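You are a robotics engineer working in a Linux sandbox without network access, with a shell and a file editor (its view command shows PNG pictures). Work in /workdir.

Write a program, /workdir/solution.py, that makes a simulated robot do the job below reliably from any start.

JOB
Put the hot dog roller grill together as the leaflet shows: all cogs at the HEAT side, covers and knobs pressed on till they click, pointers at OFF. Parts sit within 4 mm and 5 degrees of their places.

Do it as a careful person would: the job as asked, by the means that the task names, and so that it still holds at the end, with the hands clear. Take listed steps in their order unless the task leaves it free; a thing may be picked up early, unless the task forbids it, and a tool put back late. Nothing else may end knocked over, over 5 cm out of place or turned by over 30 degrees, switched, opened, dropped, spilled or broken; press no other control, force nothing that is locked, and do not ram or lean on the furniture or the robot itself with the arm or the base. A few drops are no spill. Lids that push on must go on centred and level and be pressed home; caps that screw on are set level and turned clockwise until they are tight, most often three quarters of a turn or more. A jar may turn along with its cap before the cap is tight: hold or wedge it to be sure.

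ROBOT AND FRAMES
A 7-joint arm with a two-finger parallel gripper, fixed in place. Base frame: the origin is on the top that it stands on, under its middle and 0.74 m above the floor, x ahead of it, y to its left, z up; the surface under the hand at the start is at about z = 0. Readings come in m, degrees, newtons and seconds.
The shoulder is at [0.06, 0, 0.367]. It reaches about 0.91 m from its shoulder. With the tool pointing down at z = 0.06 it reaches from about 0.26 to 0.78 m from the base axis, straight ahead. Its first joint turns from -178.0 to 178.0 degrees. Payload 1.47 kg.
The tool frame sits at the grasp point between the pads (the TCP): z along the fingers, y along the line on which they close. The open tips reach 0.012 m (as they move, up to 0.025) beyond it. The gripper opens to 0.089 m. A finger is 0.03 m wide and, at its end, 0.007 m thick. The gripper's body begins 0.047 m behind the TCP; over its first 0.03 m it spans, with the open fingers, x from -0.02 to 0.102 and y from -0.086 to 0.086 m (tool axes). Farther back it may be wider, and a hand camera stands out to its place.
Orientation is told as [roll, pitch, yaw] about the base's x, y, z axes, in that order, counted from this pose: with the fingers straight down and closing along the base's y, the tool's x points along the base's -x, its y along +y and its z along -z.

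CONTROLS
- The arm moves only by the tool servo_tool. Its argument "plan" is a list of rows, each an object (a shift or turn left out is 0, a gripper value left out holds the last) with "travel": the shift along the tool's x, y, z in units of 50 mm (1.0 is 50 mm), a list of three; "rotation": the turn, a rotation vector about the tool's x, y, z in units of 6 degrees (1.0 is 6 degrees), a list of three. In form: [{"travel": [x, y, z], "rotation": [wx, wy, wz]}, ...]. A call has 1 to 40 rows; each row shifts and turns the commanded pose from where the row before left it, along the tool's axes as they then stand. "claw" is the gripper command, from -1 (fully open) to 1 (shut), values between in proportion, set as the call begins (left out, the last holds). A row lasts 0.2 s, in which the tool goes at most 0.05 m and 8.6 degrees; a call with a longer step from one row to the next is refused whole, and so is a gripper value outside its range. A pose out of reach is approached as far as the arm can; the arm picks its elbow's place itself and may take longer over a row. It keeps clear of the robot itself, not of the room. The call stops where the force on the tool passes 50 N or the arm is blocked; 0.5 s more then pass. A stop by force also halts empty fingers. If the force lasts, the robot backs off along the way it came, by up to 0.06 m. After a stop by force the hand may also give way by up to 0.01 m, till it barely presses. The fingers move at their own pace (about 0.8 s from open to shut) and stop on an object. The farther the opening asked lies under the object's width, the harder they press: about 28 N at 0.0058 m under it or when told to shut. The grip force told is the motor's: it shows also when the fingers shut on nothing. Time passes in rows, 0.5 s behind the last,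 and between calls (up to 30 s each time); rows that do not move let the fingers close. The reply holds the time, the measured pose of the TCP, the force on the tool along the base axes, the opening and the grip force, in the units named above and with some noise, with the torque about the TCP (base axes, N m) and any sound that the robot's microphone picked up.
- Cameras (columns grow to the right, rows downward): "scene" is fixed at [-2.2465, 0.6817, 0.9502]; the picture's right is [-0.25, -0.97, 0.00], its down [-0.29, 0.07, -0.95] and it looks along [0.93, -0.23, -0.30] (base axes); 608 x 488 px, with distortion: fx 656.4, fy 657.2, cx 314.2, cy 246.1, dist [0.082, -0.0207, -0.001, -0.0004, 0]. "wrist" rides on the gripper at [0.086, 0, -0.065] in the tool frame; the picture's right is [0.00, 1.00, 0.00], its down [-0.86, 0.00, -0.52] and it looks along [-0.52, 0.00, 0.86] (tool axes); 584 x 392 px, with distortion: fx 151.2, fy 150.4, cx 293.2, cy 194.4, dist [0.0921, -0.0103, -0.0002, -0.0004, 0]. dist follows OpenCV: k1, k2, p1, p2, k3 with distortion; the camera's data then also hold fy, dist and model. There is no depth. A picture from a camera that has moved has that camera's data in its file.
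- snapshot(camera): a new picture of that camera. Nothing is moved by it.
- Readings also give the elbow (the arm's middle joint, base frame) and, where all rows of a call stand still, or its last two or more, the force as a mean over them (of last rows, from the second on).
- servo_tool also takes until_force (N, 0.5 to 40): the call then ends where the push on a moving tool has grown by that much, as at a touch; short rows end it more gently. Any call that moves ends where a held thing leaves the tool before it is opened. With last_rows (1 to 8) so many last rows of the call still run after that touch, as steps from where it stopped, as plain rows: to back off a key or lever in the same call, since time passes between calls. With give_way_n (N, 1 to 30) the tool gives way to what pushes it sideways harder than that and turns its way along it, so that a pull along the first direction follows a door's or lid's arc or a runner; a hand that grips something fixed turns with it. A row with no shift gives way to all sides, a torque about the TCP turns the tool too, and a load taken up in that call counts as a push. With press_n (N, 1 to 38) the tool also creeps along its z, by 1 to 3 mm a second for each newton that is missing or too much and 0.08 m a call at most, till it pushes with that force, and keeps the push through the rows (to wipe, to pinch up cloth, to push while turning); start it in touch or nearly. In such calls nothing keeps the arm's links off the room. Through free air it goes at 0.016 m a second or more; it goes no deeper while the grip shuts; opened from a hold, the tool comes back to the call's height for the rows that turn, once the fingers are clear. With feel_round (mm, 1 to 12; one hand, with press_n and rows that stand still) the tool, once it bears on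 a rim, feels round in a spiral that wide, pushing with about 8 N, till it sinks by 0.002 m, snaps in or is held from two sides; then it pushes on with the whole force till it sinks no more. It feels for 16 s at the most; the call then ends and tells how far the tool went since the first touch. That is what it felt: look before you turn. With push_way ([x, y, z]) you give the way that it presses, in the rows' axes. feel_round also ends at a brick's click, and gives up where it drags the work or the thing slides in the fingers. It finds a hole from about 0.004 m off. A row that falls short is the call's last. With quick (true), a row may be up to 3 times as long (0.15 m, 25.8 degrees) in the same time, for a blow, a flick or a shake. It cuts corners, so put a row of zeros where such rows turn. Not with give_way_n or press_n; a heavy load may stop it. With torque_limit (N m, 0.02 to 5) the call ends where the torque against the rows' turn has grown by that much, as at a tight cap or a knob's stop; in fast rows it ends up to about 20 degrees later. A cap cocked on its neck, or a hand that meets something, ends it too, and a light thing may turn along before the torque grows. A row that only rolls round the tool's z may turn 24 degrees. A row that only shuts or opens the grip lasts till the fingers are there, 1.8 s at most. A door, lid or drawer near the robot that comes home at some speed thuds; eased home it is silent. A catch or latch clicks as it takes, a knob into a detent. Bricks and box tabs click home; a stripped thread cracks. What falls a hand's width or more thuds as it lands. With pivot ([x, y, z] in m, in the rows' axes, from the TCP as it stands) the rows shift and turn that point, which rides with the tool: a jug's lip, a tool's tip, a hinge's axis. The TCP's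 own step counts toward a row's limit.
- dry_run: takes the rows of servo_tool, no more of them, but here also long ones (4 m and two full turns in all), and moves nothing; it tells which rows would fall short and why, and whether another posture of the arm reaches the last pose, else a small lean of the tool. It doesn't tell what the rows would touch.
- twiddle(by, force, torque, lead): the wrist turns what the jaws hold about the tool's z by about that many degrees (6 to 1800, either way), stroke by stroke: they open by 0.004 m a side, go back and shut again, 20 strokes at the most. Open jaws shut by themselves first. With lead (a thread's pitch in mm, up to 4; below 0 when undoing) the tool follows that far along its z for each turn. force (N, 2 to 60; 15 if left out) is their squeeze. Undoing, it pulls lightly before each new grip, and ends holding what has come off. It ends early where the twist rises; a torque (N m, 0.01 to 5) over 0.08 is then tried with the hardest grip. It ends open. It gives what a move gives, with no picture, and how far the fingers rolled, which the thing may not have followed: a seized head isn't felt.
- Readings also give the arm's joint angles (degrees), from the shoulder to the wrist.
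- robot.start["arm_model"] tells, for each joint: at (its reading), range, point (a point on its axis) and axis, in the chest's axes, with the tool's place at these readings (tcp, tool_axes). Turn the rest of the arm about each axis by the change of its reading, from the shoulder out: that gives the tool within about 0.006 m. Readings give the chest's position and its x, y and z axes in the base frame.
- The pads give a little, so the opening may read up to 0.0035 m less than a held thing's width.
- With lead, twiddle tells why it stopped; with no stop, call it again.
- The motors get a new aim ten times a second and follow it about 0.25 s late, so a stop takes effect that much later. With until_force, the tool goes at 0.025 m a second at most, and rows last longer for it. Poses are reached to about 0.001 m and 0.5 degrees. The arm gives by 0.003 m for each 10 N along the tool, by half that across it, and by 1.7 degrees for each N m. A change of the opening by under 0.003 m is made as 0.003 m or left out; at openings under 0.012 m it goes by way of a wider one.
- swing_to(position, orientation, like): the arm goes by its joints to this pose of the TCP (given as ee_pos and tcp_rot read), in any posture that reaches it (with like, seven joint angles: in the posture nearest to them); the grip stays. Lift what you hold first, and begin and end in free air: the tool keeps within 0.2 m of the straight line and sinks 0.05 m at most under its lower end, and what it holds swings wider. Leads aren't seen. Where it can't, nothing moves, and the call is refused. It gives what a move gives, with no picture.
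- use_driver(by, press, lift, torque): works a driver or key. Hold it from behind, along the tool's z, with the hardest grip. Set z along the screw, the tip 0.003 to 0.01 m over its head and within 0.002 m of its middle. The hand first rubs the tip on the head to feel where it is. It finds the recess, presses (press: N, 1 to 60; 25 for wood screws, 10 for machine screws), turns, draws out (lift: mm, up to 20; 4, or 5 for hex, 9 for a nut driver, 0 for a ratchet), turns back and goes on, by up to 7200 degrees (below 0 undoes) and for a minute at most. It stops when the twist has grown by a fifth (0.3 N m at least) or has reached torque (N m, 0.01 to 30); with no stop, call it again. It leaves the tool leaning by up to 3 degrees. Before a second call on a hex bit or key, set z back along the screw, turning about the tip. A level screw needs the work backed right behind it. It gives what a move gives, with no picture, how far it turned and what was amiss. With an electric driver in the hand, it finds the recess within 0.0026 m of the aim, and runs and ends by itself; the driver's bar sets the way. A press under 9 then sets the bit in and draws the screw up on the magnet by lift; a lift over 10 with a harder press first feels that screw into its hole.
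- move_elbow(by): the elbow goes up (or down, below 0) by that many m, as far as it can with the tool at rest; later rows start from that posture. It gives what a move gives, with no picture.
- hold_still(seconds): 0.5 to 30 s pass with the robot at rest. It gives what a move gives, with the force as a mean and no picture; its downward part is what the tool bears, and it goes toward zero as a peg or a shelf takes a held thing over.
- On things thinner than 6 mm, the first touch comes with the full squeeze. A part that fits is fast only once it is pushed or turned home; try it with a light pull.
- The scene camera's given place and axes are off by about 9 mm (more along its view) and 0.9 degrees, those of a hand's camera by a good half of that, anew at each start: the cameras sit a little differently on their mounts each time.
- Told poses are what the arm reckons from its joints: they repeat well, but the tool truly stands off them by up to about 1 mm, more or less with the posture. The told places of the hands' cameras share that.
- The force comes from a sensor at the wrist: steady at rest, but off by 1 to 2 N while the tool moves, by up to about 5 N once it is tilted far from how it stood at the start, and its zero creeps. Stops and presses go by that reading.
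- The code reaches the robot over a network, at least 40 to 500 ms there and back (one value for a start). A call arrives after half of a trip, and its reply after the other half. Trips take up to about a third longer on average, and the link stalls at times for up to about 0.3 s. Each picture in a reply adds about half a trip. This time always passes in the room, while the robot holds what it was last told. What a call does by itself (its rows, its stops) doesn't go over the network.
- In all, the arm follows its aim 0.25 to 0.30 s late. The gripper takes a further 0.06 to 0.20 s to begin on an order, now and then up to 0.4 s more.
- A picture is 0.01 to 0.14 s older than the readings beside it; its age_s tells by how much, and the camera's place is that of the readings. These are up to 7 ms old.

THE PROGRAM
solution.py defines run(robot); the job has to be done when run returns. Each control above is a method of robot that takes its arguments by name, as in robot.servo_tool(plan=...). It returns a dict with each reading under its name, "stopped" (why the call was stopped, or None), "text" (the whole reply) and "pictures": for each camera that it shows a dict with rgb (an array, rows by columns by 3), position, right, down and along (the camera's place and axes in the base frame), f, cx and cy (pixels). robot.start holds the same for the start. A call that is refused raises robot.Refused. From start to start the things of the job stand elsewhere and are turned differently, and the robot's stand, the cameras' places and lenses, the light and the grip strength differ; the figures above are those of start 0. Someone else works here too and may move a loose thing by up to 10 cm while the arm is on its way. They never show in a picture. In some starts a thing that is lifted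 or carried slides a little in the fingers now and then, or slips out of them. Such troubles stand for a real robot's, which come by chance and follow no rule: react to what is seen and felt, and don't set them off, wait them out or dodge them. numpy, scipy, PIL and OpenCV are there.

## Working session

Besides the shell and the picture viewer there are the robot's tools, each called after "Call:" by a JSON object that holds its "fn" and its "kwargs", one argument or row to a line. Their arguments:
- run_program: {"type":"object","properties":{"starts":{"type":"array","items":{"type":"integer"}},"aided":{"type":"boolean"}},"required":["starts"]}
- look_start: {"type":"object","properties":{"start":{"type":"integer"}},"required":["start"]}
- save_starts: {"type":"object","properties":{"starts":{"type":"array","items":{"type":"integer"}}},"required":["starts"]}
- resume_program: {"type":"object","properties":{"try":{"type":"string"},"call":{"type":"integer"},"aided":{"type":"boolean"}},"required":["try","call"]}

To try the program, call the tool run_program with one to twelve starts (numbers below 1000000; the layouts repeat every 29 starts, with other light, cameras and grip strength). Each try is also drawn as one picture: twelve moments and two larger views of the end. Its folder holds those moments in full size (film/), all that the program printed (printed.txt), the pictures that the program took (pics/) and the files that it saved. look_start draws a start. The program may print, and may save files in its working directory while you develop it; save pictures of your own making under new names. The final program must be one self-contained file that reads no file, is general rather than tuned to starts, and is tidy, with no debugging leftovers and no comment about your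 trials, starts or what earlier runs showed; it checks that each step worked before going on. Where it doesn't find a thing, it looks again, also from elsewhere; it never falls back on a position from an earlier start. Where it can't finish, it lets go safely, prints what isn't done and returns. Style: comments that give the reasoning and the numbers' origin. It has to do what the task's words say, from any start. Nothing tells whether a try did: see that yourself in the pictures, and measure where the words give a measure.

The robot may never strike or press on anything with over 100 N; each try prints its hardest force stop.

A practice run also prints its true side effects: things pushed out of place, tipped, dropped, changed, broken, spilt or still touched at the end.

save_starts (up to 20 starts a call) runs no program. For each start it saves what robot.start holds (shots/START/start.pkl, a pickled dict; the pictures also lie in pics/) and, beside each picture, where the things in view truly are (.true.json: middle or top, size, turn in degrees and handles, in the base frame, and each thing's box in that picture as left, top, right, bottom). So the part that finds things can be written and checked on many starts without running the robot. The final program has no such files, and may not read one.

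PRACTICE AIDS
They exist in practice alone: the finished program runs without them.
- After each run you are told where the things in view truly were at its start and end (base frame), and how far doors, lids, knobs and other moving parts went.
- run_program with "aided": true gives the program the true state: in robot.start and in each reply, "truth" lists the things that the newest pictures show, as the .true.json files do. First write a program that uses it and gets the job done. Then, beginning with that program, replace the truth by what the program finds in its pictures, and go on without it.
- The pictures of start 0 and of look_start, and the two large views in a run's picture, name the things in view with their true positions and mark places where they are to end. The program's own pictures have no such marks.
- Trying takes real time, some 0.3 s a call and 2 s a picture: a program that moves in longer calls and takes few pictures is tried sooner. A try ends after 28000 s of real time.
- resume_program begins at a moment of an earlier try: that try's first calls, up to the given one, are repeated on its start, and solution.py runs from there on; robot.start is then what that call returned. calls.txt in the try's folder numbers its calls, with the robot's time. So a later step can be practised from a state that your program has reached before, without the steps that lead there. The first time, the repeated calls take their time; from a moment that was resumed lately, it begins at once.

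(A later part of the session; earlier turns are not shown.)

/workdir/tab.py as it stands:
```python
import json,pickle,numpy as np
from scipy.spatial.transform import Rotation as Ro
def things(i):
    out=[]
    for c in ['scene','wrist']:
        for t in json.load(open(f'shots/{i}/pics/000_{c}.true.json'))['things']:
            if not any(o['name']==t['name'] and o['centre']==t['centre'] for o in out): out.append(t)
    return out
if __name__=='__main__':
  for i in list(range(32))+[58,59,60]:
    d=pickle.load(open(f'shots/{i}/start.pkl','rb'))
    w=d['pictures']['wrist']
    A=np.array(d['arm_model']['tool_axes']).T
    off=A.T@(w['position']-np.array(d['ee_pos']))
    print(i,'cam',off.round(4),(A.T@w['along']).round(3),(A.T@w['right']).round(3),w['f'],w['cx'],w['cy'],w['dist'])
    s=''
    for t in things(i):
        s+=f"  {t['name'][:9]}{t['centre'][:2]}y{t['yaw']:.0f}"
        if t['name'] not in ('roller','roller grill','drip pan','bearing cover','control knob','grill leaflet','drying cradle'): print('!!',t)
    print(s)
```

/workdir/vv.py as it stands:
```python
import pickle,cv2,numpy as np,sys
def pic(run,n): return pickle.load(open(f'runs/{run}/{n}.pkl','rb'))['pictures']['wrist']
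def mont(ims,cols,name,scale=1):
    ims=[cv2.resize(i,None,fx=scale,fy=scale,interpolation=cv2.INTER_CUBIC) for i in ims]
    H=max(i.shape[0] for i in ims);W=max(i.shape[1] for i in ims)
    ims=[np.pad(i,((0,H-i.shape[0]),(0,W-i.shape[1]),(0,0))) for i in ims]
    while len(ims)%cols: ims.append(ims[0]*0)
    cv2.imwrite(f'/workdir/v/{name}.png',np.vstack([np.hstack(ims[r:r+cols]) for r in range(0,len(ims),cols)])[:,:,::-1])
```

```bash
cd /workdir && cat src/g_job.py dbg.py build.sh tr.sh ex.sh
```

```text
# ---------------------------------------------------------------- the job

# The leaflet's steps in their order, with each part's pose on the grill.
STEPS = ([(PAN, frame(0, 0.03, 0.05))]
         + [(ROLLER, frame(0.0004, y * MM, 0.086)) for y in (102, 66, 30, -6, -42)]
         + [(COVER, frame(x, 0.03, 0.1, 90)) for x in (-0.12, 0.12)]
         + [(KNOB, frame(x, -0.108, 0.0504, 90)) for x in (-0.085, 0.085)])


def on_grill(pose):
    return pose[2, 3] > 0.045


class Job:
    def __init__(self, robot):
        self.arm = Arm(robot)
        self.room = None
        self.held = None        # (kind, its pose in the tool's frame)
        self.view = None        # the latest one
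        self.focus = None       # where to look first if something goes wrong
        self.surveys = 0

    @property
    def wanted(self):
        """The kinds of the parts that aren't in yet."""
        return [kind for kind, _ in STEPS[len(self.room.placed) if self.room else 0:]]

    # ------------------------------------------------------------ looking

    def look(self):
        self.view = self.arm.look()
        return self.view

    def look_from(self, pose):
        """A view from high up, before the room is known."""
        self.arm.glide(pose)
        self.arm.servo(pose)
        return self.look()

    def begin(self, attempt):
        """Find the grill, calibrate the camera on it, and map the table."""
        arm = self.arm
        arm.mount[:] = np.eye(4)
        arm.servo(at_height(arm.aim, 0.4))
        views = [self.look_from(hand_pose(0.36, polar(arm.aim)[1] + (0, 40, -40)[attempt], 0.4, 0, 10))]
        bearing = polar(spot_grill(views))[1] + 8 * attempt
        views += [self.look_from(hand_pose(0.42, bearing + turn, 0.36, 0, 20)) for turn in (45, -45, 0)]
        grill, share = find_grill(views[-1], spot_grill(views), 60, range(0, 360, 30))
        print('first', share)  # DEV
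        if share > 0.55:
            r, bearing = polar(grill)
            close = [self.look_from(hand_pose(max(r, 0.28), bearing, 0.24, roll)) for roll in (-100, 0, 100)]
            grill, share = calibrate(close, views, grill)
            print('grill', grill[:2, 3].round(4), round(heading(grill[:, 0]), 1), round(share, 2), (arm.mount[:3, 3] / MM).round(1), Rotation.from_matrix(arm.mount[:3, :3]).as_rotvec(degrees=True).round(2))  # DEV
            _pk.dump((grill, arm.mount), open('cal.pkl', 'wb'))  # DEV
        if share < 0.7:
            raise Trouble('the grill is not to be seen')
        self.room = Room(views + close, grill)
        self.room.take_stock(views + close, self.wanted)

    def survey(self, around=None):
        """Look over the table in reach, or round a pose, from other places each time."""
        room = self.room
        points = room.ground.points[::8, ::8].reshape(-1, 3)
        middle, reach = (SHOULDER, 0.86) if around is None else (around[:3, 3], 0.2)
        points = points[(distance(points, *room.table) < 0)
                        & (np.linalg.norm((points - middle)[:, :2], axis=1) < reach)]
        self.surveys += 1
        poses = vantages(room, self.view, points, *((0.28, 6) if around is None else (0.2, 3)), self.surveys)
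        print('  survey', around is None, [tuple(float(x) for x in stance(T)[[0, 1, 3]].round(2)) for T in poses])  # DEV
        views = []
        for pose in poses:
            self.travel(pose)
            views.append(self.look())
        room.take_stock(views, self.wanted)

    def refind_grill(self):
        """It stands loose, so it may have been moved."""
        room = self.room
        r, bearing = polar(room.grill)
        self.travel(hand_pose(max(r, 0.28), bearing, 0.28))
        view, screens = self.look(), room.fitted()
        grill, share = fit([view], grill_edges, room.grill, (3, 3, 0, 0, 0, 1), (4, 3, 2), screens)
        print('  refind grill', ((inv(room.grill) @ grill)[:3, 3] / MM).round(1), round(share, 2))  # DEV
        if share < 0.8:
            found, better = find_grill(view, room.grill, 110, (-30, 0, 30))
            if better > share + 0.1:
                grill = fit([view], grill_edges, at_height(found, 0), (5, 5, 0, 0, 0, 1))[0]
        if np.any(np.greater(apart(grill, room.grill), (0.002, 0.7))):
            room.grill = grill

    def local_grill(self, view):
        """The grill as a close view shows it; a part in that view shares its errors."""
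        room = self.room
        screens = room.fitted() + ([(view.tool @ self.held[1], self.held[0].bulk)] if self.held else [])
        grill, share = fit([view], grill_edges, room.grill, (1, 1, 0.5, 0, 0, 0.2), screens=screens)
        shown = sum(len(P) for _, P, _ in visible_edges(view, grill_edges, room.grill, screens))
        print('  local grill', ((inv(room.grill) @ grill)[:3, 3] / MM).round(1), round(heading((inv(room.grill) @ grill)[:, 0]), 2), round(share, 2), shown)  # DEV
        if shown > 40 and share < 0.45:
            raise Trouble('the grill is not where it was')
        return grill

    def refind(self, kind, pose, views):
        """Settle a loose part on close views; whoever else works here may have moved it."""
        screens = [] if on_grill(pose) else self.room.screens()
        found, share = locate(kind, views, pose, screens)
        print('  refind', ((inv(pose) @ found)[:3, 3] / MM).round(1), round(heading((inv(pose) @ found)[:, 0]), 1), round(found[2, 2], 1), round(share, 2), self.err(kind, found))  # DEV
        if share > kind.likely:
            pose[:] = kind.refine(found, views, screens)
        elif not on_grill(pose):
            self.room.forget(pose)
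            raise Trouble('it is not where it was seen')

    def measure_grip(self, view):
        """See how the part sits in the fingers, in which it may slide."""
        kind, grip = self.held
        pose, share = kind.in_hand(view, view.tool @ grip, self.room.screens() + self.room.fitted())
        new = inv(view.tool) @ pose
        print('  grip', ((new[:3, 3] - grip[:3, 3]) / MM).round(1), Rotation.from_matrix(new[:3, :3] @ grip[:3, :3].T).as_rotvec(degrees=True).round(1), round(share, 2), self.err(kind, pose, view.tool))  # DEV
        if share > 0.4:
            self.held = kind, new

    # ------------------------------------------------------------ moving

    def load(self, sag=True):
        """Points through what the hand holds, in the tool's frame."""
        if not self.held:
            return np.zeros((0, 3))
        kind, grip = self.held
        return apply(grip, filled(kind.bulk - np.outer([sag, 0], [0, 0, kind.sag]), 0.02))

    def way_out(self, points):
        """Where to go up from; what lies under the stand's plate is drawn out first."""
        start = self.arm.aim
        ways = [(0, start)]
        for yaw, length in itertools.product(range(0, 360, 45), (0.02, 0.05)):
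            way = frame(yaw=heading(start[:, 0]) + yaw)[:3, 0]
            ways.append((3 + 30 * length, shifted(start, way * length)))
        best, least = start, np.inf
        for cost, T in sorted(ways, key=first):
            if cost < least:
                poses = np.vstack([sweep(start, T)[1:], sweep(T, aloft(T))])
                cost += strain(aloft(T)) + crowding(self.room, poses, points, 0.008)
                if cost < least:
                    best, least = T, cost
        return best

    def travel(self, target):
        """Go to a pose, leaving and arriving upright. Low down, the last stretch ends at a touch."""
        arm, room = self.arm, self.room
        hand = hand_points(round(arm.gap, 3))
        start = self.way_out(np.vstack([hand, self.load(sag=False)]))
        if start is not arm.aim:
            print('  draw out', ((start - arm.aim)[:3, 3] / MM).round())  # DEV
            arm.servo(start, 0.01)
        # The tips stand 8 mm beyond the hand's points.
        points = np.vstack([hand, self.load(), [[0, 0, TIP]]])
        way = self.held and best_route(room, low_routes(room, start, target, points, self.load()), points)
        if self.held: print('  route', way and [(float(round(polar(T)[0], 2)), round(polar(T)[1]), round(T[2, 3] / MM)) for T in way])  # DEV
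        way = way or best_route(room, high_routes(start, target), points)
        if not way:
            raise Trouble('the way is blocked')
        for pose in way:
            distance, angle = apart(arm.aim, pose)
            if angle > 1 or np.hypot(*(pose - arm.aim)[:2, 3]) > 0.005:
                arm.glide(pose)
            elif distance > 0.0005:
                arm.servo(pose, 0.02 if self.held else 0.03)
        arm.servo(target, **({'step': 0.005, 'until_force': 8} if arm.aim[2, 3] > target[2, 3] + 0.002 else {}))
        if np.any(np.greater(apart(arm.tool, target), (0.005, 2))):
            raise Trouble('the arm met something')

    def touch(self, target):
        """Bring the shut fingers down onto something that should be at a tool pose."""
        self.arm.servo(raised(target, -0.006), 0.002, until_force=3)
        return self.arm.tool[2, 3] - target[2, 3]

    # ------------------------------------------------------------ picking

    def approach(self, kind, ways):
        """Choose a part, go over it, and see exactly how it lies. Returns its pose and the move."""
        arm, room = self.arm, self.room
        self.focus = None
        if not room.lying(kind):
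            raise Trouble('it is not to be seen')
        # One that lies on the grill or on top of others is in the way, so it goes first.
        pose = self.focus = min(room.lying(kind), key=lambda T: (
            -max(T[2, 3], 0.03), best_way(room, kind, T, ways)[0]))
        move = next_move(room, kind, pose, ways)
        self.travel(raised(pose @ move.grasp, 0.1))
        views = [self.look()]
        self.refind(kind, pose, views)
        move = next_move(room, kind, pose, ways)
        print('  plan', move.how, _f(stance(pose @ move.grasp), 2), _f(stance((room.grill if move.how == 'fit' else BASE) @ move.end @ move.grasp), 2))  # DEV
        arm.fingers(0 if move.how == 'drag' else kind.opening)
        if np.any(np.greater(apart(arm.aim, raised(pose @ move.grasp, 0.1)), (0.03, 20))):
            self.travel(raised(pose @ move.grasp, 0.1))
        arm.servo(raised(pose @ move.grasp, 0.035))
        before = pose.copy()
        self.refind(kind, pose, [self.look()] + views)
        if apart(before, pose)[1] > 25:
            return self.approach(kind, ways)
        arm.servo(raised(pose @ move.grasp, 0.03))
        return pose, move

    def take(self, kind, pose, grasp):
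        arm, room = self.arm, self.room
        target = pose @ grasp
        room.forget(pose)
        room.failures.append(target)
        arm.servo(target, 0.005, until_force=5)
        if apart(arm.tool, target)[0] > 0.003:
            raise Trouble('the fingers met something')
        arm.fingers(0)
        if abs(arm.gap - kind.width) > 0.003:
            arm.fingers(kind.opening)
            raise Trouble('the fingers missed it')
        room.failures.pop()
        arm.width = kind.width
        # The fingers have centred the part between them.
        self.held = kind, inv(grasp) @ frame(z=target[2, 3] - arm.tool[2, 3])
        arm.servo(raised(arm.aim, 0.02), 0.005)
        self.measure_grip(self.look())

    def drag(self, pose, move):
        """4 N let the pads' rubber take a part along."""
        arm = self.arm
        self.touch(pose @ move.grasp)
        arm.servo(shifted(arm.aim, (move.end - pose)[:3, 3]), 0.006,
                  press_n=4, push_way=arm.down, give_way_n=10)
        arm.servo(raised(arm.aim, 0.045))
        pose[:] = move.end

    # ------------------------------------------------------------ putting in

    def let_go(self):
        self.arm.fingers(self.held[0].release)
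        self.held = None
        self.arm.servo(raised(self.arm.aim, 0.045), 0.01)

    def park(self, spot):
        """Set the held part down on the table."""
        kind, grip = self.held
        self.focus = spot
        self.travel(raised(spot @ inv(grip), 0.035))
        self.arm.servo(raised(spot @ inv(grip), -0.012), 0.002, until_force=4)
        self.let_go()
        self.room.loose.append((kind, spot))

    def lower_in(self, end):
        """Lower the held part onto its place. Returns how far over that it came to rest."""
        arm, room = self.arm, self.room
        kind = self.held[0]

        def place(grill):
            return grill @ end @ inv(self.held[1])

        self.focus = room.grill
        self.travel(raised(place(room.grill), kind.hover + 0.003))
        # A roller has the least play, 3 mm along its axis.
        for shift in (0, 1.2, -1.2):
            if shift:
                arm.servo(raised(place(room.grill), kind.hover + 0.003))
            view = self.look()
            self.measure_grip(view)
            grill = self.local_grill(view)
            target = shifted(place(grill), (grill @ end)[:3, 0] * shift * MM)
            arm.servo(raised(target, kind.hover))
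            arm.clicked = False
            arm.servo(raised(target, -0.005), 0.002, until_force=6, give_way_n=2)
            print('  touch at', ((inv(grill) @ arm.tool - inv(grill) @ target)[:3, 3] / MM).round(1), round(apart(arm.tool, target)[1], 1))  # DEV
            if arm.tool[2, 3] - target[2, 3] < kind.seated:
                return arm.tool[2, 3] - target[2, 3]
        room.failures.append(target)
        raise Trouble('it does not go in')

    def press_home(self, forces):
        for force in forces:
            if not self.arm.clicked:
                self.arm.press(force)

    def feel(self, kind, goal, ways):
        """Press on a part's top with the shut fingers. Returns how much too high it is."""
        arm, room = self.arm, self.room
        top = apply(room.grill @ goal, [0, 0, kind.top])
        target = min((fingertip(room.grill @ end @ grasp, top) for _, grasp, end in ways),
                     key=lambda T: stand(room, T, 0))
        arm.fingers(0)
        self.travel(raised(target, 0.025))
        high = self.touch(target)
        if kind.clicks and high < 0.004:
            self.press_home((18, 26, 34))
        arm.servo(raised(arm.aim, 0.03))
        print('  felt', round(high / MM, 1), arm.clicked)  # DEV
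        return high

    def put_in(self, goal, end, ways):
        """Fit the held part and check it. One that isn't right counts as loose again."""
        arm, room = self.arm, self.room
        kind = self.held[0]
        high = self.lower_in(end)
        if kind.clicks:
            # Knobs click by 18 N and covers by 24; from 28 on they slide in the fingers.
            self.press_home((14, 20, 26))
        self.let_go()
        arm.servo(aloft(arm.aim))
        view = self.look()
        place = self.local_grill(view) @ goal
        pose = kind.as_fitted(view, place, room.fitted())
        print('  RESULT', kind.name, arm.clicked, pose is not None and ((inv(place) @ pose)[:3, 3] / MM).round(1), pose is not None and round(heading((inv(place) @ pose)[:, 0]), 1), self.err(kind, room.grill @ goal))  # DEV
        good = pose is not None and np.all(np.less(apart(pose, place), (0.003, 3)))
        if good and kind.clicks and not arm.clicked:
            self.feel(kind, goal, ways)
            good = arm.clicked
        elif good and kind is ROLLER and abs(high) > 0.0025:
            # It has slid in the fingers, or an axle hangs on a block, 14 mm up.
            good = self.feel(kind, goal, ways) < 0.003
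        if good:
            room.placed.append((kind, goal))
        else:
            room.loose.append((kind, place if pose is None else pose))

    # ------------------------------------------------------------ the steps

    def set_aside(self):
        kind, grip = self.held
        for spot in free_spots(self.room, kind, self.arm.tool):
            if stand(self.room, spot @ inv(grip), kind.release) < 8:
                return self.park(spot)
        raise Trouble('there is no room to set it down')

    def recover(self, kind):
        """Get the hand free and up, and see where things are now."""
        arm, room = self.arm, self.room
        at_grill = self.focus is room.grill
        if self.held and arm.width:
            self.set_aside()
        elif self.held:
            _drop(self)  # DEV
            self.focus, self.held = arm.tool @ self.held[1], None
        if at_grill:
            self.refind_grill()
        if self.focus is not None:
            self.survey(self.focus)
        if len(room.lying(kind)) < self.wanted.count(kind):
            self.survey()

    def step(self):
        """One move toward fitting the next part."""
        kind, goal = STEPS[len(self.room.placed)]
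        ways = ways_in(self.room, kind, goal)
        if not ways:
            raise Trouble('the hand cannot get to its place')
        pose, move = self.approach(kind, ways)
        if move.how == 'drag':
            return self.drag(pose, move)
        self.take(kind, pose, move.grasp)
        if move.how == 'park':
            return self.park(move.end)
        self.put_in(goal, move.end, ways)

    def work(self):
        """Go through the steps; a part is given up after 12 moves that didn't fit it."""
        troubled, tries = False, collections.Counter()
        while self.wanted and tries[len(self.wanted)] < (12 if self.room else 3):
            kind = self.wanted[0]
            tries[len(self.wanted)] += 1
            print('==', kind.name, 11 - len(self.wanted))  # DEV
            try:
                if not self.room:
                    self.begin(tries[len(STEPS)] - 1)
                elif troubled:
                    self.recover(kind)
                troubled = False
                self.step()
            except (Trouble, self.arm.robot.Refused) as trouble:
                print(f'Trouble with the {kind.name}: {trouble}.')
                troubled = True

    def retire(self):
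        """Let go of what is held, and lift the hand clear."""
        arm = self.arm
        with contextlib.suppress(Trouble, arm.robot.Refused):
            if self.held and arm.width:
                self.set_aside()
        with contextlib.suppress(Trouble, arm.robot.Refused):
            if self.held and arm.width:
                arm.servo(at_height(arm.aim, 0.02), 0.005, until_force=4)
                self.let_go()
            self.held = None
            if self.room:
                self.travel(at_height(arm.aim, max(arm.aim[2, 3], 0.24)))

    def err(self, kind, pose, axes=None):  # DEV
        return _err(self.arm.robot, kind, pose, axes)  # DEV


def run(robot):
    job = Job(robot)
    job.work()
    job.retire()
    if job.wanted:
        print('Not done:', ', '.join(kind.name for kind in job.wanted))
    if job.room:  # DEV
        job.travel(hand_pose(max(polar(job.room.grill)[0], 0.3), polar(job.room.grill)[1], 0.24))  # DEV
        _final(job)  # DEV


# ==== development only
import pickle as _pk, time as _tm, builtins as _bi
_lines=[]
def print(*a): _lines.append(' '.join(str(x) for x in a))
def wrap(d): return (d+180)%360-180
def _f(v,n=1,s=1): return '['+' '.join(f'{x*s:.{n}f}' for x in v)+']'
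class Rec:
    def __init__(s,r):
        s._r=r; s.start=r.start; s.Refused=r.Refused; s.log=[('start',{},r.start)]; s.truth=r.start.get('truth')
    def __getattr__(s,n):
        def f(**k):
            try: out=getattr(s._r,n)(**k)
            except s.Refused as e:
                s.log.append((n,k,str(e))); print(f'  #{len(s.log)-1} {n} REFUSED',e); raise
            s.log.append((n,k,out))
            if out.get('truth'): s.truth=out['truth']
            kk=' '.join(f"{a[:5]}={len(b) if a=='plan' else (round(b,2) if isinstance(b,float) else b)}" for a,b in k.items() if a not in('position','orientation','like'))
            if n=='snapshot': print(f'  #{len(s.log)-1} snap')
            elif 'ee_pos' in out:
                known=('time_s','ee_pos','tcp_rot','force','moment','finger_gap','grasp_force','joint angles','elbow','chest position','chest axes','text','pictures','truth','stopped','mean force')
                st=(out['stopped'] or '').replace('the force on the tool changed by as much as was asked','TOUCH').split('; the commanded')[0]
                print(f'  #{len(s.log)-1} {n[:5]}',kk,'t%.0f'%out['time_s'],_f(out['ee_pos'],1,1000),_f(out['tcp_rot']),'F'+_f(out['force']),'M'+_f(out['moment'],2),'g%.1f'%(out['finger_gap']*1000),'q'+_f(out['joint angles'],0),st,{a:b for a,b in out.items() if a not in known and not a.startswith(('joints allow','stopped in'))} or '')
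            else: print(f'  #{len(s.log)-1} {n}',out.get('text','')[:300])
            return out
        return f
_run=run
def run(robot):
    r=Rec(robot)
    try: _run(r)
    finally:
        _pk.dump(r.log,open('log.pkl','wb'))
        print('cpu',_tm.process_time())
        open('trace.txt','w').write('\n'.join(_lines)+'\n')
def _err(r,kind,pose,axes=None):
    """truth minus estimate, in the part's (or given) axes"""
    T=[t for t in (r.truth or []) if t['name']==kind.name]
    if not T: return ''
    c=apply(pose,kind.bulk.mean(0))
    t=min(T,key=lambda t:np.linalg.norm(np.array(t['centre'])-c))
    R=(pose if axes is None else axes)[:3,:3]
    a=wrap(t['yaw']+(90 if kind in(COVER,KNOB) else 0)-heading(pose[:,0])); per={PAN:90,COVER:180}.get(kind,360); a=(a+per/2)%per-per/2
    return 'TRUE'+_f(R.T@(np.array(t['centre'])-c),1,1000)+f' yaw{a:.1f} tilt{t["tilt"]}'
def _drop(job):
    arm=job.arm; k,g=job.held; p=(arm.tool@g)[:3,3]; arm.robot.hold_still(seconds=1); arm.look()
    T=sorted([t for t in arm.robot.truth or [] if t['name']==k.name],key=lambda t:np.hypot(*(t['centre']-p)[:2]))
    print('  DROPPED',k.name,'from',_f(p,0,1000),'grill frame',_f(apply(inv(job.room.grill),p),0,1000),[(t['centre'],t['yaw'],t['tilt'],t['foot_top_z']) for t in T[:2]])
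def _final(job):
    job.arm.look(); T=job.arm.robot.truth or []
    g=[t for t in T if t['name']=='roller grill']
    if not g: return
    G=frame(*g[0]['centre'][:2],0,g[0]['yaw']); out=[]; bad=0
    for kind,goal in STEPS:
        c=kind.middle(G@goal); C=[t for t in T if t['name']==kind.name]
        if not C: out.append('?'); bad+=1; continue
        t=min(C,key=lambda t:np.linalg.norm(t['centre']-c)); d=(t['centre']-c)*1000
        per={PAN:90,COVER:180}.get(kind,360); a=(t['yaw']-g[0]['yaw']+per/2)%per-per/2
        bad+=np.linalg.norm(d)>3.5 or abs(a)>4 or d[2]>0.9
        out.append(f'{np.linalg.norm(d):.0f}/{a:.0f}')
    print('FINAL','BAD' if bad else 'ok',' '.join(out))
cd /workdir; cat src/[a-y]_*.py dbg.py > solution.py; python3 -m py_compile solution.py
for d in "$@"; do for f in /workdir/runs/$d*/trace.txt; do echo "--- $f"; grep -v -E "^  #|stock" $f | cut -c1-170; grep -E "REFUSED|left the|passed|blocked" $f | cut -c1-260; done; done
cd /workdir; cat src/[a-y]_*.py $1 dbg.py > solution.py; python3 -m py_compile solution.py
```

```bash
cd /workdir && sh build.sh && cp -r src src_v3 && cat lib.py tp.py t16.py
```

```text
import glob,pickle,sys,os
for _f in sorted(glob.glob('/workdir/src/[a-y]_*.py')): exec(compile(open(_f).read(),_f,'exec'))
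from vv import mont
def toolpose(r):
    T=np.eye(4); T[:3,:3]=Rotation.from_euler('xyz',r['tcp_rot'],degrees=True).as_matrix()@np.diag([-1.,1,-1]); T[:3,3]=r['ee_pos']; return T
def oldview(run,n,mount):
    d=pickle.load(open(f'/workdir/runs/{run}/{n}.pkl','rb'))
    v=View(d['pictures']['wrist'],toolpose(d['last']),d['last']['finger_gap'],mount); v.info=d; return v
def draw(v,model,pose,screens=(),S=3,reach=2,im=None):
    if im is None: im=cv2.resize(v.rgb,None,fx=S,fy=S,interpolation=cv2.INTER_CUBIC).clip(0,255).astype(np.uint8)
    for ch,P,n in visible_edges(v,model,pose,screens):
        uv=v.pixels(apply(pose,P))
        o,w=find_edges(v,ch,uv,n,reach)
        for u,oo,ww in zip(uv,o,w):
            c=(0,0,255) if ww<0.15 else ((0,255,0) if abs(oo)<0.7 else (255,0,255))
            cv2.circle(im,tuple(((u+.5)*S*8-4).astype(int)),8,c,-1,cv2.LINE_AA,3)
    return im
def ortho(v,T,O,ex,ey,w,h,res,step=10,lab=''):
    O=np.array(O,float); ex=np.array(ex,float); ey=np.array(ey,float)
    a=(np.arange(int(w/res))+.5)*res; b=(np.arange(int(h/res))+.5)*res
    u=v.pixels(apply(T,(O+a[None,:,None]*ex+b[:,None,None]*ey)*MM)).astype(np.float32)
    im=cv2.remap(v.rgb,u[...,0],u[...,1],cv2.INTER_CUBIC).clip(0,255).astype(np.uint8); ov=im.copy()
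    a0=O@np.abs(ex); b0=O@np.abs(ey); sa=ex.sum(); sb=ey.sum()
    for t in range(-300,300,step):
        x=int((t-a0)*sa/res); y=int((t-b0)*sb/res)
        for I in (im,ov):
            if 0<=x<im.shape[1]: cv2.putText(I,str(t),(x+1,10),0,0.33,(0,255,255))
            if 0<=y<im.shape[0]: cv2.putText(I,str(t),(0,y-1),0,0.33,(0,255,255))
        if 0<=x<im.shape[1]: cv2.line(ov,(x,0),(x,9999),(0,255,255),1)
        if 0<=y<im.shape[0]: cv2.line(ov,(0,y),(9999,y),(0,255,255),1)
    im=cv2.addWeighted(im,0.75,ov,0.25,0); cv2.putText(im,lab,(30,28),0,0.5,(255,255,0))
    return im
def logviews(run,mount):
    L=pickle.load(open(glob.glob(f'/workdir/runs/{run}*/log.pkl')[0],'rb')); V={}; last=L[0][2]
    for i,(n,k,o) in enumerate(L):
        if isinstance(o,dict) and 'ee_pos' in o: last=o
        if n in('snapshot','start'):
            V[i]=View(o['pictures']['wrist'],toolpose(last),last['finger_gap'],mount); V[i].truth=o.get('truth')
    return V
def u8(v): return v.rgb.astype(np.uint8)

def tpose(t):
    k={'drip pan':PAN,'roller':ROLLER,'bearing cover':COVER,'control knob':KNOB}.get(t['name'])
    return k,frame(*t['centre'][:2],t['centre'][2] if k is ROLLER else t['foot_top_z'][0],t['yaw']+(90 if k in(COVER,KNOB) else 0))
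def gmap(g): return (np.dstack([g.solid*(1-0.6*g.dark),g.solid*(1-g.red)*(1-0.6*g.dark),g.solid*(1-g.red)])*np.where(g.seen,255,90)[...,None]).astype(np.uint8)[::-1,::-1]
def survey(run):
    d=glob.glob(f'/workdir/runs/{run}*')[0]
    G,m=pickle.load(open(d+'/cal.pkl','rb')); V=logviews(d.split('/')[-1],m); V.pop(0)
    S=list(V.values())[:7]; T={}
    for v in S:
        for x in v.truth or []: T[(x['name'],tuple(x['centre']))]=x
    return G,S,list(T.values())
def foot(t):
    return apply(frame(*t['centre'][:2],0,t['yaw']),np.array([[1,1,0],[-1,1,0],[-1,-1,0],[1,-1,0]])*np.array(t['size'])/2)
def overlay(im,g,pts,c,closed=True):
    p=((pts[:,:2]-g.origin)/g.cell); n=im.shape[0]-1
    cv2.polylines(im,[np.c_[n-p[:,1],n-p[:,0]].round().astype(np.int32)],closed,c,1)
def load(run):
    d=glob.glob(f'/workdir/runs/{run}*')[0]
    G,m=pickle.load(open(d+'/cal.pkl','rb')); return G,logviews(d.split('/')[-1],m)
def heldviews(V,name):
    out=[]
    for i,v in V.items():
        T=[t for t in v.truth or [] if t['name']==name]
        k=T and tpose(T[0])[0]
        if T and abs(v.gap-k.width)<0.002:
            t=min(T,key=lambda t:np.linalg.norm((np.array(t['centre'])-v.tool[:3,3])))
            p=frame(*t['centre'],tpose(t)[1][0,0]*0+heading(tpose(t)[1][:,0]))@frame(z=-k.bulk.mean(0)[2])
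            if np.linalg.norm(p[:3,3]-v.tool[:3,3])<0.1: out.append((i,v,p,t))
    return out
def wrap(d): return (d+180)%360-180
from lib import *
from tab import things
import time
STEPS=[(PAN,frame(0,.03,.05))]+[(ROLLER,frame(0,y*MM,.086)) for y in (102,66,30,-6,-42)]+[(COVER,frame(x,.03,.1,90)) for x in (-.12,.12)]+[(KNOB,frame(x,-.108,.0504,90)) for x in (-.085,.085)]
class FakeGround(Ground):
    def __init__(s,T):
        s.cell=0.004; s.origin=np.array([0.25,0])-0.9; a=np.arange(-0.9,0.9,0.004); x,y=np.meshgrid(0.25+a,a,indexing='ij'); s.points=np.dstack([x,y,0*x+0.01])
        s.bare=np.ones(x.shape,bool)
        for t in T:
            h=np.array(t['size'])/2; s.bare&=distance(s.points,frame(*t['centre'][:2],0.01,t['yaw']),np.array([-h,h]))>0
        s.bare&=distance(s.points,frame(z=-0.07),STAND[0])>0
def fakeroom(T):
    room=Room.__new__(Room); room.ground=FakeGround(T); room.table=(frame(),np.array([[-1.,-1,-1],[1,1,1]]))
    g=[t for t in T if t['name']=='roller grill'][0]; room.grill=frame(*g['centre'][:2],0,g['yaw'])
    l=[t for t in T if t['name']=='grill leaflet']
    room.leaflet=(frame(*l[0]['centre'][:2],0,l[0]['yaw']) if l else room.grill@(frame(0,0.28) if g['yaw']>-130 else frame(yaw=90)@frame(0,0.28)))@LEAFLET_FACE
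    room.loose=[tpose(t) for t in T if tpose(t)[0]]; room.placed=[]; room.failures=[]
    return room
if __name__=='__main__':
  for i in map(int,sys.argv[1:]):
    T=things(i)
    if not any(t['name']=='roller grill' for t in T): print(i,'no grill'); continue
    room=fakeroom(T); s=f'{i}:'; t0=time.time()
    for kind,goal in STEPS:
        ways=ways_in(room,kind,goal)
        c=[(best_way(room,kind,p,ways),p) for k,p in room.loose if k is kind]
        if not c: s+=f' [{kind.name[-4:]} none {len(ways)}]'; room.placed.append((kind,goal)); continue
        (cost,g,end),p=min(c,key=lambda w:w[0][0])
        if cost==np.inf:
            try: m=next_move(room,kind,p,ways); g,spot=m.grasp,m.end; s+=f' [{kind.name[-4:]} {m.how} {stance(p@g)[[0,4,5]].round(2)} {polar(spot)[0]:.2f} then {best_way(room,kind,spot,ways)[0]:.1f}]'; B=spot@g; end=goal
            except Trouble as e: s+=f' [{kind.name[-4:]} FAIL {len(ways)}]'; room.loose=[l for l in room.loose if l[1] is not p]; continue
        else: s+=f' {cost:.1f}'+(f'<{stance(p@g)[4]:.0f},{stance(p@g)[5]:.0f};{stance(room.grill@end@g)[4]:.0f},{stance(room.grill@end@g)[5]:.0f},z{g[2,3]*1000:.0f}>' if cost>9 else ''); B=room.grill@end@g
        room.loose=[l for l in room.loose if l[1] is not p]
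        A=p@g; pts=np.vstack([hand_points(kind.width),apply(inv(g),filled(kind.bulk,0.02))])
        load=apply(inv(g),filled(kind.bulk-np.outer([1,0],[0,0,kind.sag]),0.02)); pts=np.vstack([pts,load]); A=raised(A,0.02); B=raised(B,kind.hover)
        w=best_route(room,low_routes(room,A,B,pts,load),pts)
        if w: pass
        else: s+='(HIGH)' if best_route(room,high_routes(A,B),pts) else '(BLOCKED)'
        room.placed.append((kind,end))
    print(s,f'{time.time()-t0:.0f}s',flush=True)
# offline: detection on every survey of some runs
from lib import *
import time,re
def surveys(run):
    G,V=load(run); V.pop(0); ks=list(V)
    out=[ks[:7]]; cur=[]
    for k in ks[7:]:
        v=V[k]
        if v.gap>0.08 and v.tool[2,3]>0.285:
            cur.append(k)
            if len(cur)==4: out.append(cur); cur=[]
        else: cur=[]
    return G,V,out
def truths(S):
    T={}
    for v in S:
        for x in v.truth or []: T[(x['name'],tuple(np.round(x['centre'],2)))]=x
    return list(T.values())
if __name__=='__main__':
    import builtins; P=builtins.print
    globals()['print']=lambda *a:None
    import lib; lib.print=lambda *a:None
    for run in sys.argv[1:]:
        G,V,SS=surveys(run); room=Room([V[k] for k in SS[0]],G)
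        for ks in SS:
            S=[V[k] for k in ks]; t0=time.time(); room.loose=[]; room.take_stock(S,[PAN]*2+[ROLLER]*7+[COVER,KNOB]*4)
            TP=[(tpose(x),x) for x in truths(S) if tpose(x)[0] and x['centre'][2]<0.04]
            miss=[(k.name[-6:],np.round(q[:2,3],2).tolist()) for (k,q),x in TP if not any(kk is k and apart(p,q)[0]<0.012 for kk,p in room.loose)]
            false=[(k.name[-6:],np.round(p[:2,3],2).tolist()) for k,p in room.loose if not any(kk is k and apart(p,q)[0]<0.012 for (kk,q),x in TP)]
            P(run,ks[0],len(TP),'MISS',miss,'FALSE',false,round(time.time()-t0,1))
```

Call:
{"fn": "run_program", "kwargs": {
  "starts": [30,33,35,36],
  "aided": true
}}

```text
start 30: the program ran to its end; ended at 464 s after 217 calls; force stops 0; side effects: none; picture: runs/026_start30/film.png
truly, at the start (base frame, m): roller grill middle [0.27, -0.219, 0.055], turned -86.0 degrees; roller middle [0.292, 0.185, 0.024], turned -14.0 degrees; roller middle [0.281, 0.138, 0.024], turned 166.0 degrees; roller middle [0.27, 0.093, 0.024], turned -14.0 degrees; roller middle [0.259, 0.048, 0.024], turned -14.0 degrees; roller middle [0.248, 0.001, 0.024], turned 166.0 degrees; bearing cover middle [0.361, -0.506, 0.008], turned -3.0 degrees; bearing cover middle [0.433, -0.532, 0.008], turned -6.0 degrees; control knob middle [0.387, -0.692, 0.01], turned -138.0 degrees; grill leaflet middle [0.537, -0.183, 0.133], turned -91.0 degrees; drying cradle middle [0.27, 0.093, 0.012], turned -104.0 degrees
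truly, at the end (base frame, m): roller grill middle [0.27, -0.219, 0.055], turned -86.0 degrees; drip pan middle [0.301, -0.218, 0.059], turned -86.0 degrees; roller middle [0.292, 0.185, 0.024], turned -14.0 degrees; roller middle [0.281, 0.138, 0.024], turned 166.0 degrees; roller middle [0.27, 0.093, 0.024], turned -14.0 degrees; roller middle [0.259, 0.048, 0.024], turned -14.0 degrees; roller middle [0.248, 0.001, 0.024], turned 166.0 degrees; grill leaflet middle [0.537, -0.183, 0.133], turned -91.0 degrees; drying cradle middle [0.27, 0.093, 0.012], turned -104.0 degrees

start 33: the program ran to its end; ended at 547 s after 291 calls; force stops 0; side effects: none; picture: runs/026_start33/film.png
truly, at the start (base frame, m): roller grill middle [0.284, 0.113, 0.055], turned -95.0 degrees; drip pan middle [0.215, -0.16, 0.009], turned 27.0 degrees; roller middle [0.327, 0.523, 0.024], turned -23.0 degrees; roller middle [0.308, 0.479, 0.024], turned 157.0 degrees; roller middle [0.29, 0.437, 0.024], turned -23.0 degrees; roller middle [0.272, 0.393, 0.024], turned -23.0 degrees; roller middle [0.254, 0.349, 0.024], turned 157.0 degrees; bearing cover middle [0.381, -0.2, 0.008], turned 1.0 degrees; control knob middle [0.217, -0.333, 0.01], turned -112.0 degrees; bearing cover middle [0.529, -0.216, 0.008], turned -156.0 degrees; control knob middle [0.341, -0.388, 0.01], turned -117.0 degrees; grill leaflet middle [0.568, 0.13, 0.133], turned -97.0 degrees; drying cradle middle [0.29, 0.436, 0.012], turned -113.0 degrees
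truly, at the end (base frame, m): roller grill middle [0.284, 0.113, 0.055], turned -95.0 degrees; drip pan middle [0.314, 0.109, 0.059], turned 175.0 degrees; roller middle [0.314, 0.11, 0.086], turned -95.0 degrees; roller middle [0.242, 0.118, 0.086], turned -95.0 degrees; roller middle [0.278, 0.115, 0.086], turned -95.0 degrees; roller middle [0.35, 0.107, 0.086], turned -95.0 degrees; roller middle [0.386, 0.104, 0.086], turned -95.0 degrees; bearing cover middle [0.303, -0.01, 0.108], turned 85.0 degrees; control knob middle [0.217, -0.333, 0.01], turned -112.0 degrees; bearing cover middle [0.325, 0.229, 0.108], turned -95.0 degrees; control knob middle [0.173, 0.205, 0.067], turned -89.0 degrees; grill leaflet middle [0.568, 0.13, 0.133], turned -97.0 degrees; drying cradle middle [0.292, 0.44, 0.012], turned -113.0 degrees

start 35: the program ran to its end; ended at 854 s after 394 calls; force stops 0; side effects: none; picture: runs/026_start35/film.png
truly, at the start (base frame, m): roller grill middle [0.286, 0.023, 0.055], turned -84.0 degrees; drip pan middle [0.139, -0.254, 0.009], turned -102.0 degrees; roller middle [0.294, 0.409, 0.024], turned 2.0 degrees; roller middle [0.296, 0.361, 0.024], turned -178.0 degrees; roller middle [0.298, 0.315, 0.024], turned 2.0 degrees; roller middle [0.3, 0.268, 0.024], turned 2.0 degrees; roller middle [0.302, 0.22, 0.024], turned -178.0 degrees; bearing cover middle [0.322, -0.25, 0.008], turned -26.0 degrees; bearing cover middle [0.453, -0.322, 0.008], turned 23.0 degrees; control knob middle [0.357, -0.466, 0.01], turned 8.0 degrees; grill leaflet middle [0.58, 0.074, 0.133], turned -86.0 degrees; drying cradle middle [0.298, 0.314, 0.012], turned -88.0 degrees
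truly, at the end (base frame, m): roller grill middle [0.286, 0.023, 0.055], turned -83.0 degrees; drip pan middle [0.315, 0.027, 0.059], turned -83.0 degrees; roller middle [0.388, 0.035, 0.086], turned -83.0 degrees; roller middle [0.351, 0.03, 0.086], turned -83.0 degrees; roller middle [0.315, 0.027, 0.086], turned -83.0 degrees; roller middle [0.28, 0.023, 0.086], turned -83.0 degrees; roller middle [0.244, 0.018, 0.086], turned -83.0 degrees; bearing cover middle [0.329, -0.093, 0.108], turned 96.0 degrees; control knob middle [0.155, 0.091, 0.066], turned -81.0 degrees; bearing cover middle [0.302, 0.145, 0.108], turned 97.0 degrees; control knob middle [0.357, -0.466, 0.01], turned 8.0 degrees; grill leaflet middle [0.58, 0.074, 0.133], turned -86.0 degrees; drying cradle middle [0.299, 0.312, 0.012], turned -88.0 degrees

start 36: the program ran to its end; ended at 739 s after 404 calls; force stops 0; side effects: none; picture: runs/026_start36/film.png
truly, at the start (base frame, m): roller grill middle [0.295, -0.256, 0.055], turned -90.0 degrees; drip pan middle [0.129, -0.566, 0.009], turned -93.0 degrees; roller middle [0.212, 0.147, 0.024], turned 29.0 degrees; roller middle [0.236, 0.105, 0.024], turned -151.0 degrees; roller middle [0.258, 0.065, 0.024], turned 29.0 degrees; roller middle [0.281, 0.024, 0.024], turned 29.0 degrees; roller middle [0.305, -0.018, 0.024], turned -151.0 degrees; bearing cover middle [0.33, -0.571, 0.008], turned 3.0 degrees; control knob middle [0.27, -0.61, 0.01], turned 3.0 degrees; bearing cover middle [0.554, -0.615, 0.008], turned -40.0 degrees; control knob middle [0.259, -0.677, 0.01], turned 9.0 degrees; grill leaflet middle [0.588, -0.236, 0.133], turned -91.0 degrees
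truly, at the end (base frame, m): roller grill middle [0.295, -0.256, 0.055], turned -90.0 degrees; drip pan middle [0.324, -0.257, 0.059], turned -90.0 degrees; roller middle [0.397, -0.256, 0.086], turned -90.0 degrees; roller middle [0.361, -0.257, 0.086], turned -90.0 degrees; roller middle [0.325, -0.256, 0.086], turned -90.0 degrees; roller middle [0.289, -0.256, 0.086], turned -90.0 degrees; roller middle [0.252, -0.256, 0.086], turned -90.0 degrees; bearing cover middle [0.325, -0.136, 0.108], turned 90.0 degrees; control knob middle [0.187, -0.17, 0.06], turned -90.0 degrees; bearing cover middle [0.324, -0.376, 0.108], turned 90.0 degrees; control knob middle [0.186, -0.34, 0.06], turned -90.0 degrees; grill leaflet middle [0.588, -0.236, 0.133], turned -91.0 degrees; drying cradle middle [0.259, 0.066, 0.012], turned -62.0 degrees
```

```bash
cd /workdir && sh tr.sh 026_start30 | head -70; for s in 33 35 36; do echo "--- $s"; grep -E "^==|Trouble|DROP|RESULT|FINAL|Not done|cpu|felt|survey" runs/026_start$s/trace.txt | cut -c1-200; done
```

```text
--- /workdir/runs/026_start30/trace.txt
== drip pan 1
first 0.8203389830508474
grill [ 0.271  -0.2192] -86.3 0.88 [ 5.9 -1.4  0.7] [-0.27  0.29 -0.35]
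  refind [0.4 0.7 0. ] 0.2 1.0 1.0 TRUE[-2.0 -0.2 0.0] yaw-0.1 tilt0
  plan fit [0.45 -85.04 0.03 34.89 0.00 0.00] [0.28 -53.82 0.08 32.43 0.00 0.00]
  refind [0.1 0.2 0. ] -0.0 1.0 0.99 TRUE[-2.1 -0.4 0.0] yaw-0.1 tilt0
  grip [-0.2 -0.   0. ] [0. 0. 0.] 0.7 TRUE[1.9 -0.5 0.6] yaw-0.2 tilt1
  route [(0.45, -85, 116), (0.43, -82, 116), (0.43, -82, 175), (0.28, -54, 175)]
  grip [ 0.6 -0.   0. ] [ 0. -0.  0.] 0.52 TRUE[0.5 -0.4 2.0] yaw0.2 tilt1
  local grill [-0.5 -0.9  0.4] -0.03 1.0 136
  touch at [0.7 0.3 0.3] 0.2
  local grill [-0.5 -0.4  0.3] -0.01 0.9 284
  RESULT drip pan False [ 0.5 -0.   0.8] 0.2 TRUE[0.8 0.0 0.0] yaw0.3 tilt0
== roller 2
  refind [-0.  0.  0.] -0.0 1.0 0.0 TRUE[-0.1 -0.4 0.0] yaw-0.3 tilt3
Trouble with the roller: it is not where it was seen.
== roller 2
  survey False [(0.23, 41.0, -10.0), (0.33, 41.0, 80.0), (0.33, 41.0, -10.0)]
  refind [0. 0. 0.] -0.0 1.0 0.0 TRUE[-0.7 0.7 0.0] yaw-0.5 tilt3
Trouble with the roller: it is not where it was seen.
== roller 2
  survey False [(0.27, 34.0, -80.0), (0.27, 34.0, 100.0), (0.27, 46.0, -80.0)]
  refind [0. 0. 0.] -0.0 1.0 0.0 TRUE[-0.3 0.6 0.0] yaw-0.5 tilt3
Trouble with the roller: it is not where it was seen.
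== roller 2
  survey False [(0.3, 27.0, 120.0), (0.3, 39.0, 120.0), (0.3, 39.0, -60.0)]
  refind [0. 0. 0.] 0.0 1.0 0.0 TRUE[-0.8 1.0 0.0] yaw-0.3 tilt3
Trouble with the roller: it is not where it was seen.
== roller 2
  survey False [(0.33, 32.0, 60.0), (0.33, 44.0, -120.0), (0.23, 44.0, -30.0)]
  refind [ 0. -0.  0.] -0.0 1.0 0.0 TRUE[-0.7 0.9 0.0] yaw-0.6 tilt3
Trouble with the roller: it is not where it was seen.
== roller 2
  survey False [(0.27, 37.0, -10.0), (0.27, 37.0, -100.0), (0.37, 37.0, 80.0)]
  refind [ 0. -0.  0.] 0.0 1.0 0.0 TRUE[-0.6 0.8 0.0] yaw-0.4 tilt3
Trouble with the roller: it is not where it was seen.
== roller 2
  survey False [(0.3, 30.0, 100.0), (0.3, 42.0, 10.0), (0.3, 42.0, -80.0)]
  refind [ 0. -0.  0.] 0.0 1.0 0.0 TRUE[-0.6 0.6 0.0] yaw-0.5 tilt3
Trouble with the roller: it is not where it was seen.
== roller 2
  survey False [(0.33, 35.0, 120.0), (0.33, 35.0, -60.0), (0.23, 35.0, 30.0)]
  refind [-0.  0.  0.] 0.0 1.0 0.0 TRUE[-0.8 0.8 0.0] yaw-0.4 tilt3
Trouble with the roller: it is not where it was seen.
== roller 2
  survey False [(0.27, 28.0, -120.0), (0.27, 40.0, -30.0), (0.27, 52.0, -30.0)]
  refind [0. 0. 0.] -0.0 1.0 0.0 TRUE[-0.4 0.4 0.0] yaw-0.8 tilt3
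Trouble with the roller: it is not where it was seen.
== roller 2
  survey False [(0.3, 33.0, -100.0), (0.3, 33.0, 80.0), (0.3, 45.0, -10.0)]
  refind [ 0. -0.  0.] -0.0 1.0 0.0 TRUE[-0.4 0.5 0.0] yaw-0.6 tilt3
Trouble with the roller: it is not where it was seen.
== roller 2
  survey False [(0.33, 38.0, 100.0), (0.33, 38.0, -80.0), (0.23, 38.0, 10.0)]
  refind [-0.  0.  0.] 0.0 1.0 0.0 TRUE[-0.4 0.8 0.0] yaw-0.4 tilt3
Trouble with the roller: it is not where it was seen.
== roller 2
  survey False [(0.27, 31.0, 120.0), (0.27, 43.0, -60.0), (0.37, 55.0, 30.0)]
  refind [0. 0. 0.] -0.0 1.0 0.0 TRUE[-0.4 0.4 0.0] yaw-0.6 tilt3
Trouble with the roller: it is not where it was seen.
Not done: roller, roller, roller, roller, roller, bearing cover, bearing cover, control knob, control knob
FINAL BAD 2/0 254/-108 241/-108 233/-108 230/-108 233/-108 427/83 204/83 599/-52 442/-52
cpu 170.095143266
--- 33
== drip pan 1
  RESULT drip pan False [ 0.6 -0.4  0.9] 0.3 TRUE[0.7 0.8 0.0] yaw0.2 tilt0
== roller 2
  RESULT roller False [ 0. -0.  0.] -0.0 TRUE[-1.3 1.0 0.0] yaw0.2 tilt2
== roller 3
  RESULT roller False [0. 0. 0.] -0.0 TRUE[-1.0 0.9 0.0] yaw0.2 tilt11
== roller 4
  RESULT roller False [0. 0. 0.] 0.0 TRUE[-0.6 -0.2 0.0] yaw0.2 tilt11
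== roller 5
  RESULT roller False [0. 0. 0.] 0.0 TRUE[-2.4 0.4 0.0] yaw0.2 tilt11
== roller 6
  RESULT roller False [0. 0. 0.] -0.0 TRUE[-2.2 0.3 0.0] yaw0.2 tilt11
== bearing cover 7
  RESULT bearing cover True [-0.  0.  0.] -0.0 TRUE[0.9 -0.2 0.0] yaw0.2 tilt0
== bearing cover 8
  RESULT bearing cover True [0. 0. 0.] 0.0 TRUE[0.7 -0.2 0.0] yaw0.2 tilt0
== control knob 9
Trouble with the control knob: it does not go in.
== control knob 9
Trouble with the control knob: there is no room to set it down.
== control knob 9
Trouble with the control knob: there is no room to set it down.
== control knob 9
Trouble with the control knob: there is no room to set it down.
== control knob 9
Trouble with the control knob: there is no room to set it down.
== control knob 9
Trouble with the control knob: there is no room to set it down.
== control knob 9
Trouble with the control knob: there is no room to set it down.
== control knob 9
Trouble with the control knob: there is no room to set it down.
== control knob 9
Trouble with the control knob: there is no room to set it down.
== control knob 9
Trouble with the control knob: there is no room to set it down.
== control knob 9
Trouble with the control knob: there is no room to set it down.
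== control knob 9
Trouble with the control knob: there is no room to set it down.
Not done: control knob, control knob
FINAL BAD 1/0 1/0 0/0 0/0 2/0 2/0 1/0 1/0 13/6 167/6
cpu 73.840290349
--- 35
== drip pan 1
  RESULT drip pan False [-1.1 -1.  -0.1] 0.2 TRUE[-1.1 -0.0 0.0] yaw0.4 tilt0
== roller 2
Trouble with the roller: it is not where it was seen.
== roller 2
  survey False [(0.43, 53.0, -10.0), (0.43, 65.0, 80.0), (0.53, 65.0, -100.0)]
Trouble with the roller: it is not where it was seen.
== roller 2
  survey False [(0.47, 58.0, 10.0), (0.47, 58.0, -80.0), (0.47, 58.0, 100.0)]
Trouble with the roller: it is not where it was seen.
== roller 2
  survey False [(0.5, 63.0, 120.0), (0.5, 63.0, 30.0), (0.4, 63.0, 120.0)]
Trouble with the roller: it is not where it was seen.
== roller 2
  survey False [(0.43, 56.0, -120.0), (0.43, 56.0, 60.0), (0.43, 68.0, -30.0)]
  RESULT roller False [0. 0. 0.] 0.0 TRUE[-1.2 0.4 0.0] yaw0.4 tilt4
== roller 3
  RESULT roller False [0. 0. 0.] -0.0 TRUE[-0.2 1.1 0.0] yaw-0.6 tilt11
== roller 4
  RESULT roller False [0. 0. 0.] -0.0 TRUE[-1.5 -0.0 0.0] yaw0.4 tilt11
== roller 5
  RESULT roller False [0. 0. 0.] -0.0 TRUE[-1.6 0.8 0.0] yaw-0.6 tilt11
== roller 6
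  RESULT roller False [-0.  0.  0.] -0.0 TRUE[-0.8 0.4 0.0] yaw-0.6 tilt34
== bearing cover 7
  RESULT bearing cover True [0. 0. 0.] -0.0 TRUE[0.8 0.8 0.0] yaw0.4 tilt0
== bearing cover 8
Trouble with the bearing cover: it slipped out of the fingers.
== bearing cover 8
  DROPPED bearing cover from [322 -249 55] grill frame [274 5 55] [([0.322, -0.249, 0.008], -26.0, 0, [0.0, 0.016]), ([0.302, 0.146, 0.108], 97.0, 0, [0.1, 0.116])]
  survey False [(0.37, -47.0, -10.0), (0.27, -47.0, 80.0), (0.37, -35.0, 80.0)]
  RESULT bearing cover True [0. 0. 0.] -0.0 TRUE[0.1 0.3 0.0] yaw-0.6 tilt0
== control knob 9
  RESULT control knob True False False TRUE[0.8 0.5 -0.4] yaw-3.6 tilt0
== control knob 9
Trouble with the control knob: it does not go in.
== control knob 9
Trouble with the control knob: there is no room to set it down.
== control knob 9
Trouble with the control knob: there is no room to set it down.
== control knob 9
Trouble with the control knob: there is no room to set it down.
== control knob 9
Trouble with the control knob: there is no room to set it down.
== control knob 9
Trouble with the control knob: there is no room to set it down.
== control knob 9
Trouble with the control knob: there is no room to set it down.
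== control knob 9
Trouble with the control knob: there is no room to set it down.
== control knob 9
Trouble with the control knob: there is no room to set it down.
== control knob 9
Trouble with the control knob: there is no room to set it down.
== control knob 9
Trouble with the control knob: there is no room to set it down.
Not done: control knob, control knob
FINAL BAD 1/0 1/0 1/0 1/0 1/0 1/0 1/0 2/-1 593/91 429/91
cpu 161.038889107
--- 36
== drip pan 1
  RESULT drip pan False [ 0.4 -0.7  0.1] -0.2 TRUE[1.2 0.0 0.0] yaw0.2 tilt0
== roller 2
  RESULT roller False [0. 0. 0.] 0.0 TRUE[-0.5 1.0 0.0] yaw0.2 tilt11
== roller 3
  RESULT roller False [0. 0. 0.] 0.0 TRUE[0.6 0.0 0.0] yaw0.2 tilt2
== roller 4
  RESULT roller False [0. 0. 0.] -0.0 TRUE[-0.2 0.0 0.0] yaw0.2 tilt11
== roller 5
  RESULT roller False [-0.  0.  0.] -0.0 TRUE[-1.1 0.0 0.0] yaw0.2 tilt11
== roller 6
  RESULT roller False [0. 0. 0.] -0.0 TRUE[0.0 0.0 0.0] yaw0.2 tilt0
== bearing cover 7
  RESULT bearing cover True [-0.  0.  0.] 0.0 TRUE[0.6 -0.2 0.0] yaw0.2 tilt0
== bearing cover 8
== bearing cover 8
  RESULT bearing cover True [0. 0. 0.] 0.0 TRUE[0.5 -0.2 0.0] yaw0.2 tilt0
== control knob 9
Trouble with the control knob: it does not go in.
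== control knob 9
  survey False [(0.33, -103.0, -100.0), (0.33, -91.0, -100.0), (0.33, -79.0, 80.0)]
  RESULT control knob True [ 0. -0.  0.] 0.6 TRUE[0.7 0.3 -0.4] yaw0.2 tilt0
== control knob 10
Trouble with the control knob: it slipped out of the fingers.
== control knob 10
  DROPPED control knob from [188 -412 132] grill frame [156 -105 132] [([0.196, -0.417, 0.01], -8.0, 0, [0.0, 0.02]), ([0.187, -0.17, 0.06], -90.0, 0, [0.05, 0.07])]
  survey False [(0.47, -74.0, 100.0), (0.47, -74.0, 10.0), (0.37, -74.0, 100.0)]
  RESULT control knob True [-0.1  0.1 -0. ] -0.5 TRUE[0.3 0.3 -0.4] yaw0.2 tilt0
FINAL ok 1/0 0/0 1/0 0/0 0/0 1/0 0/0 1/0 1/0 1/0
cpu 81.977776169
```

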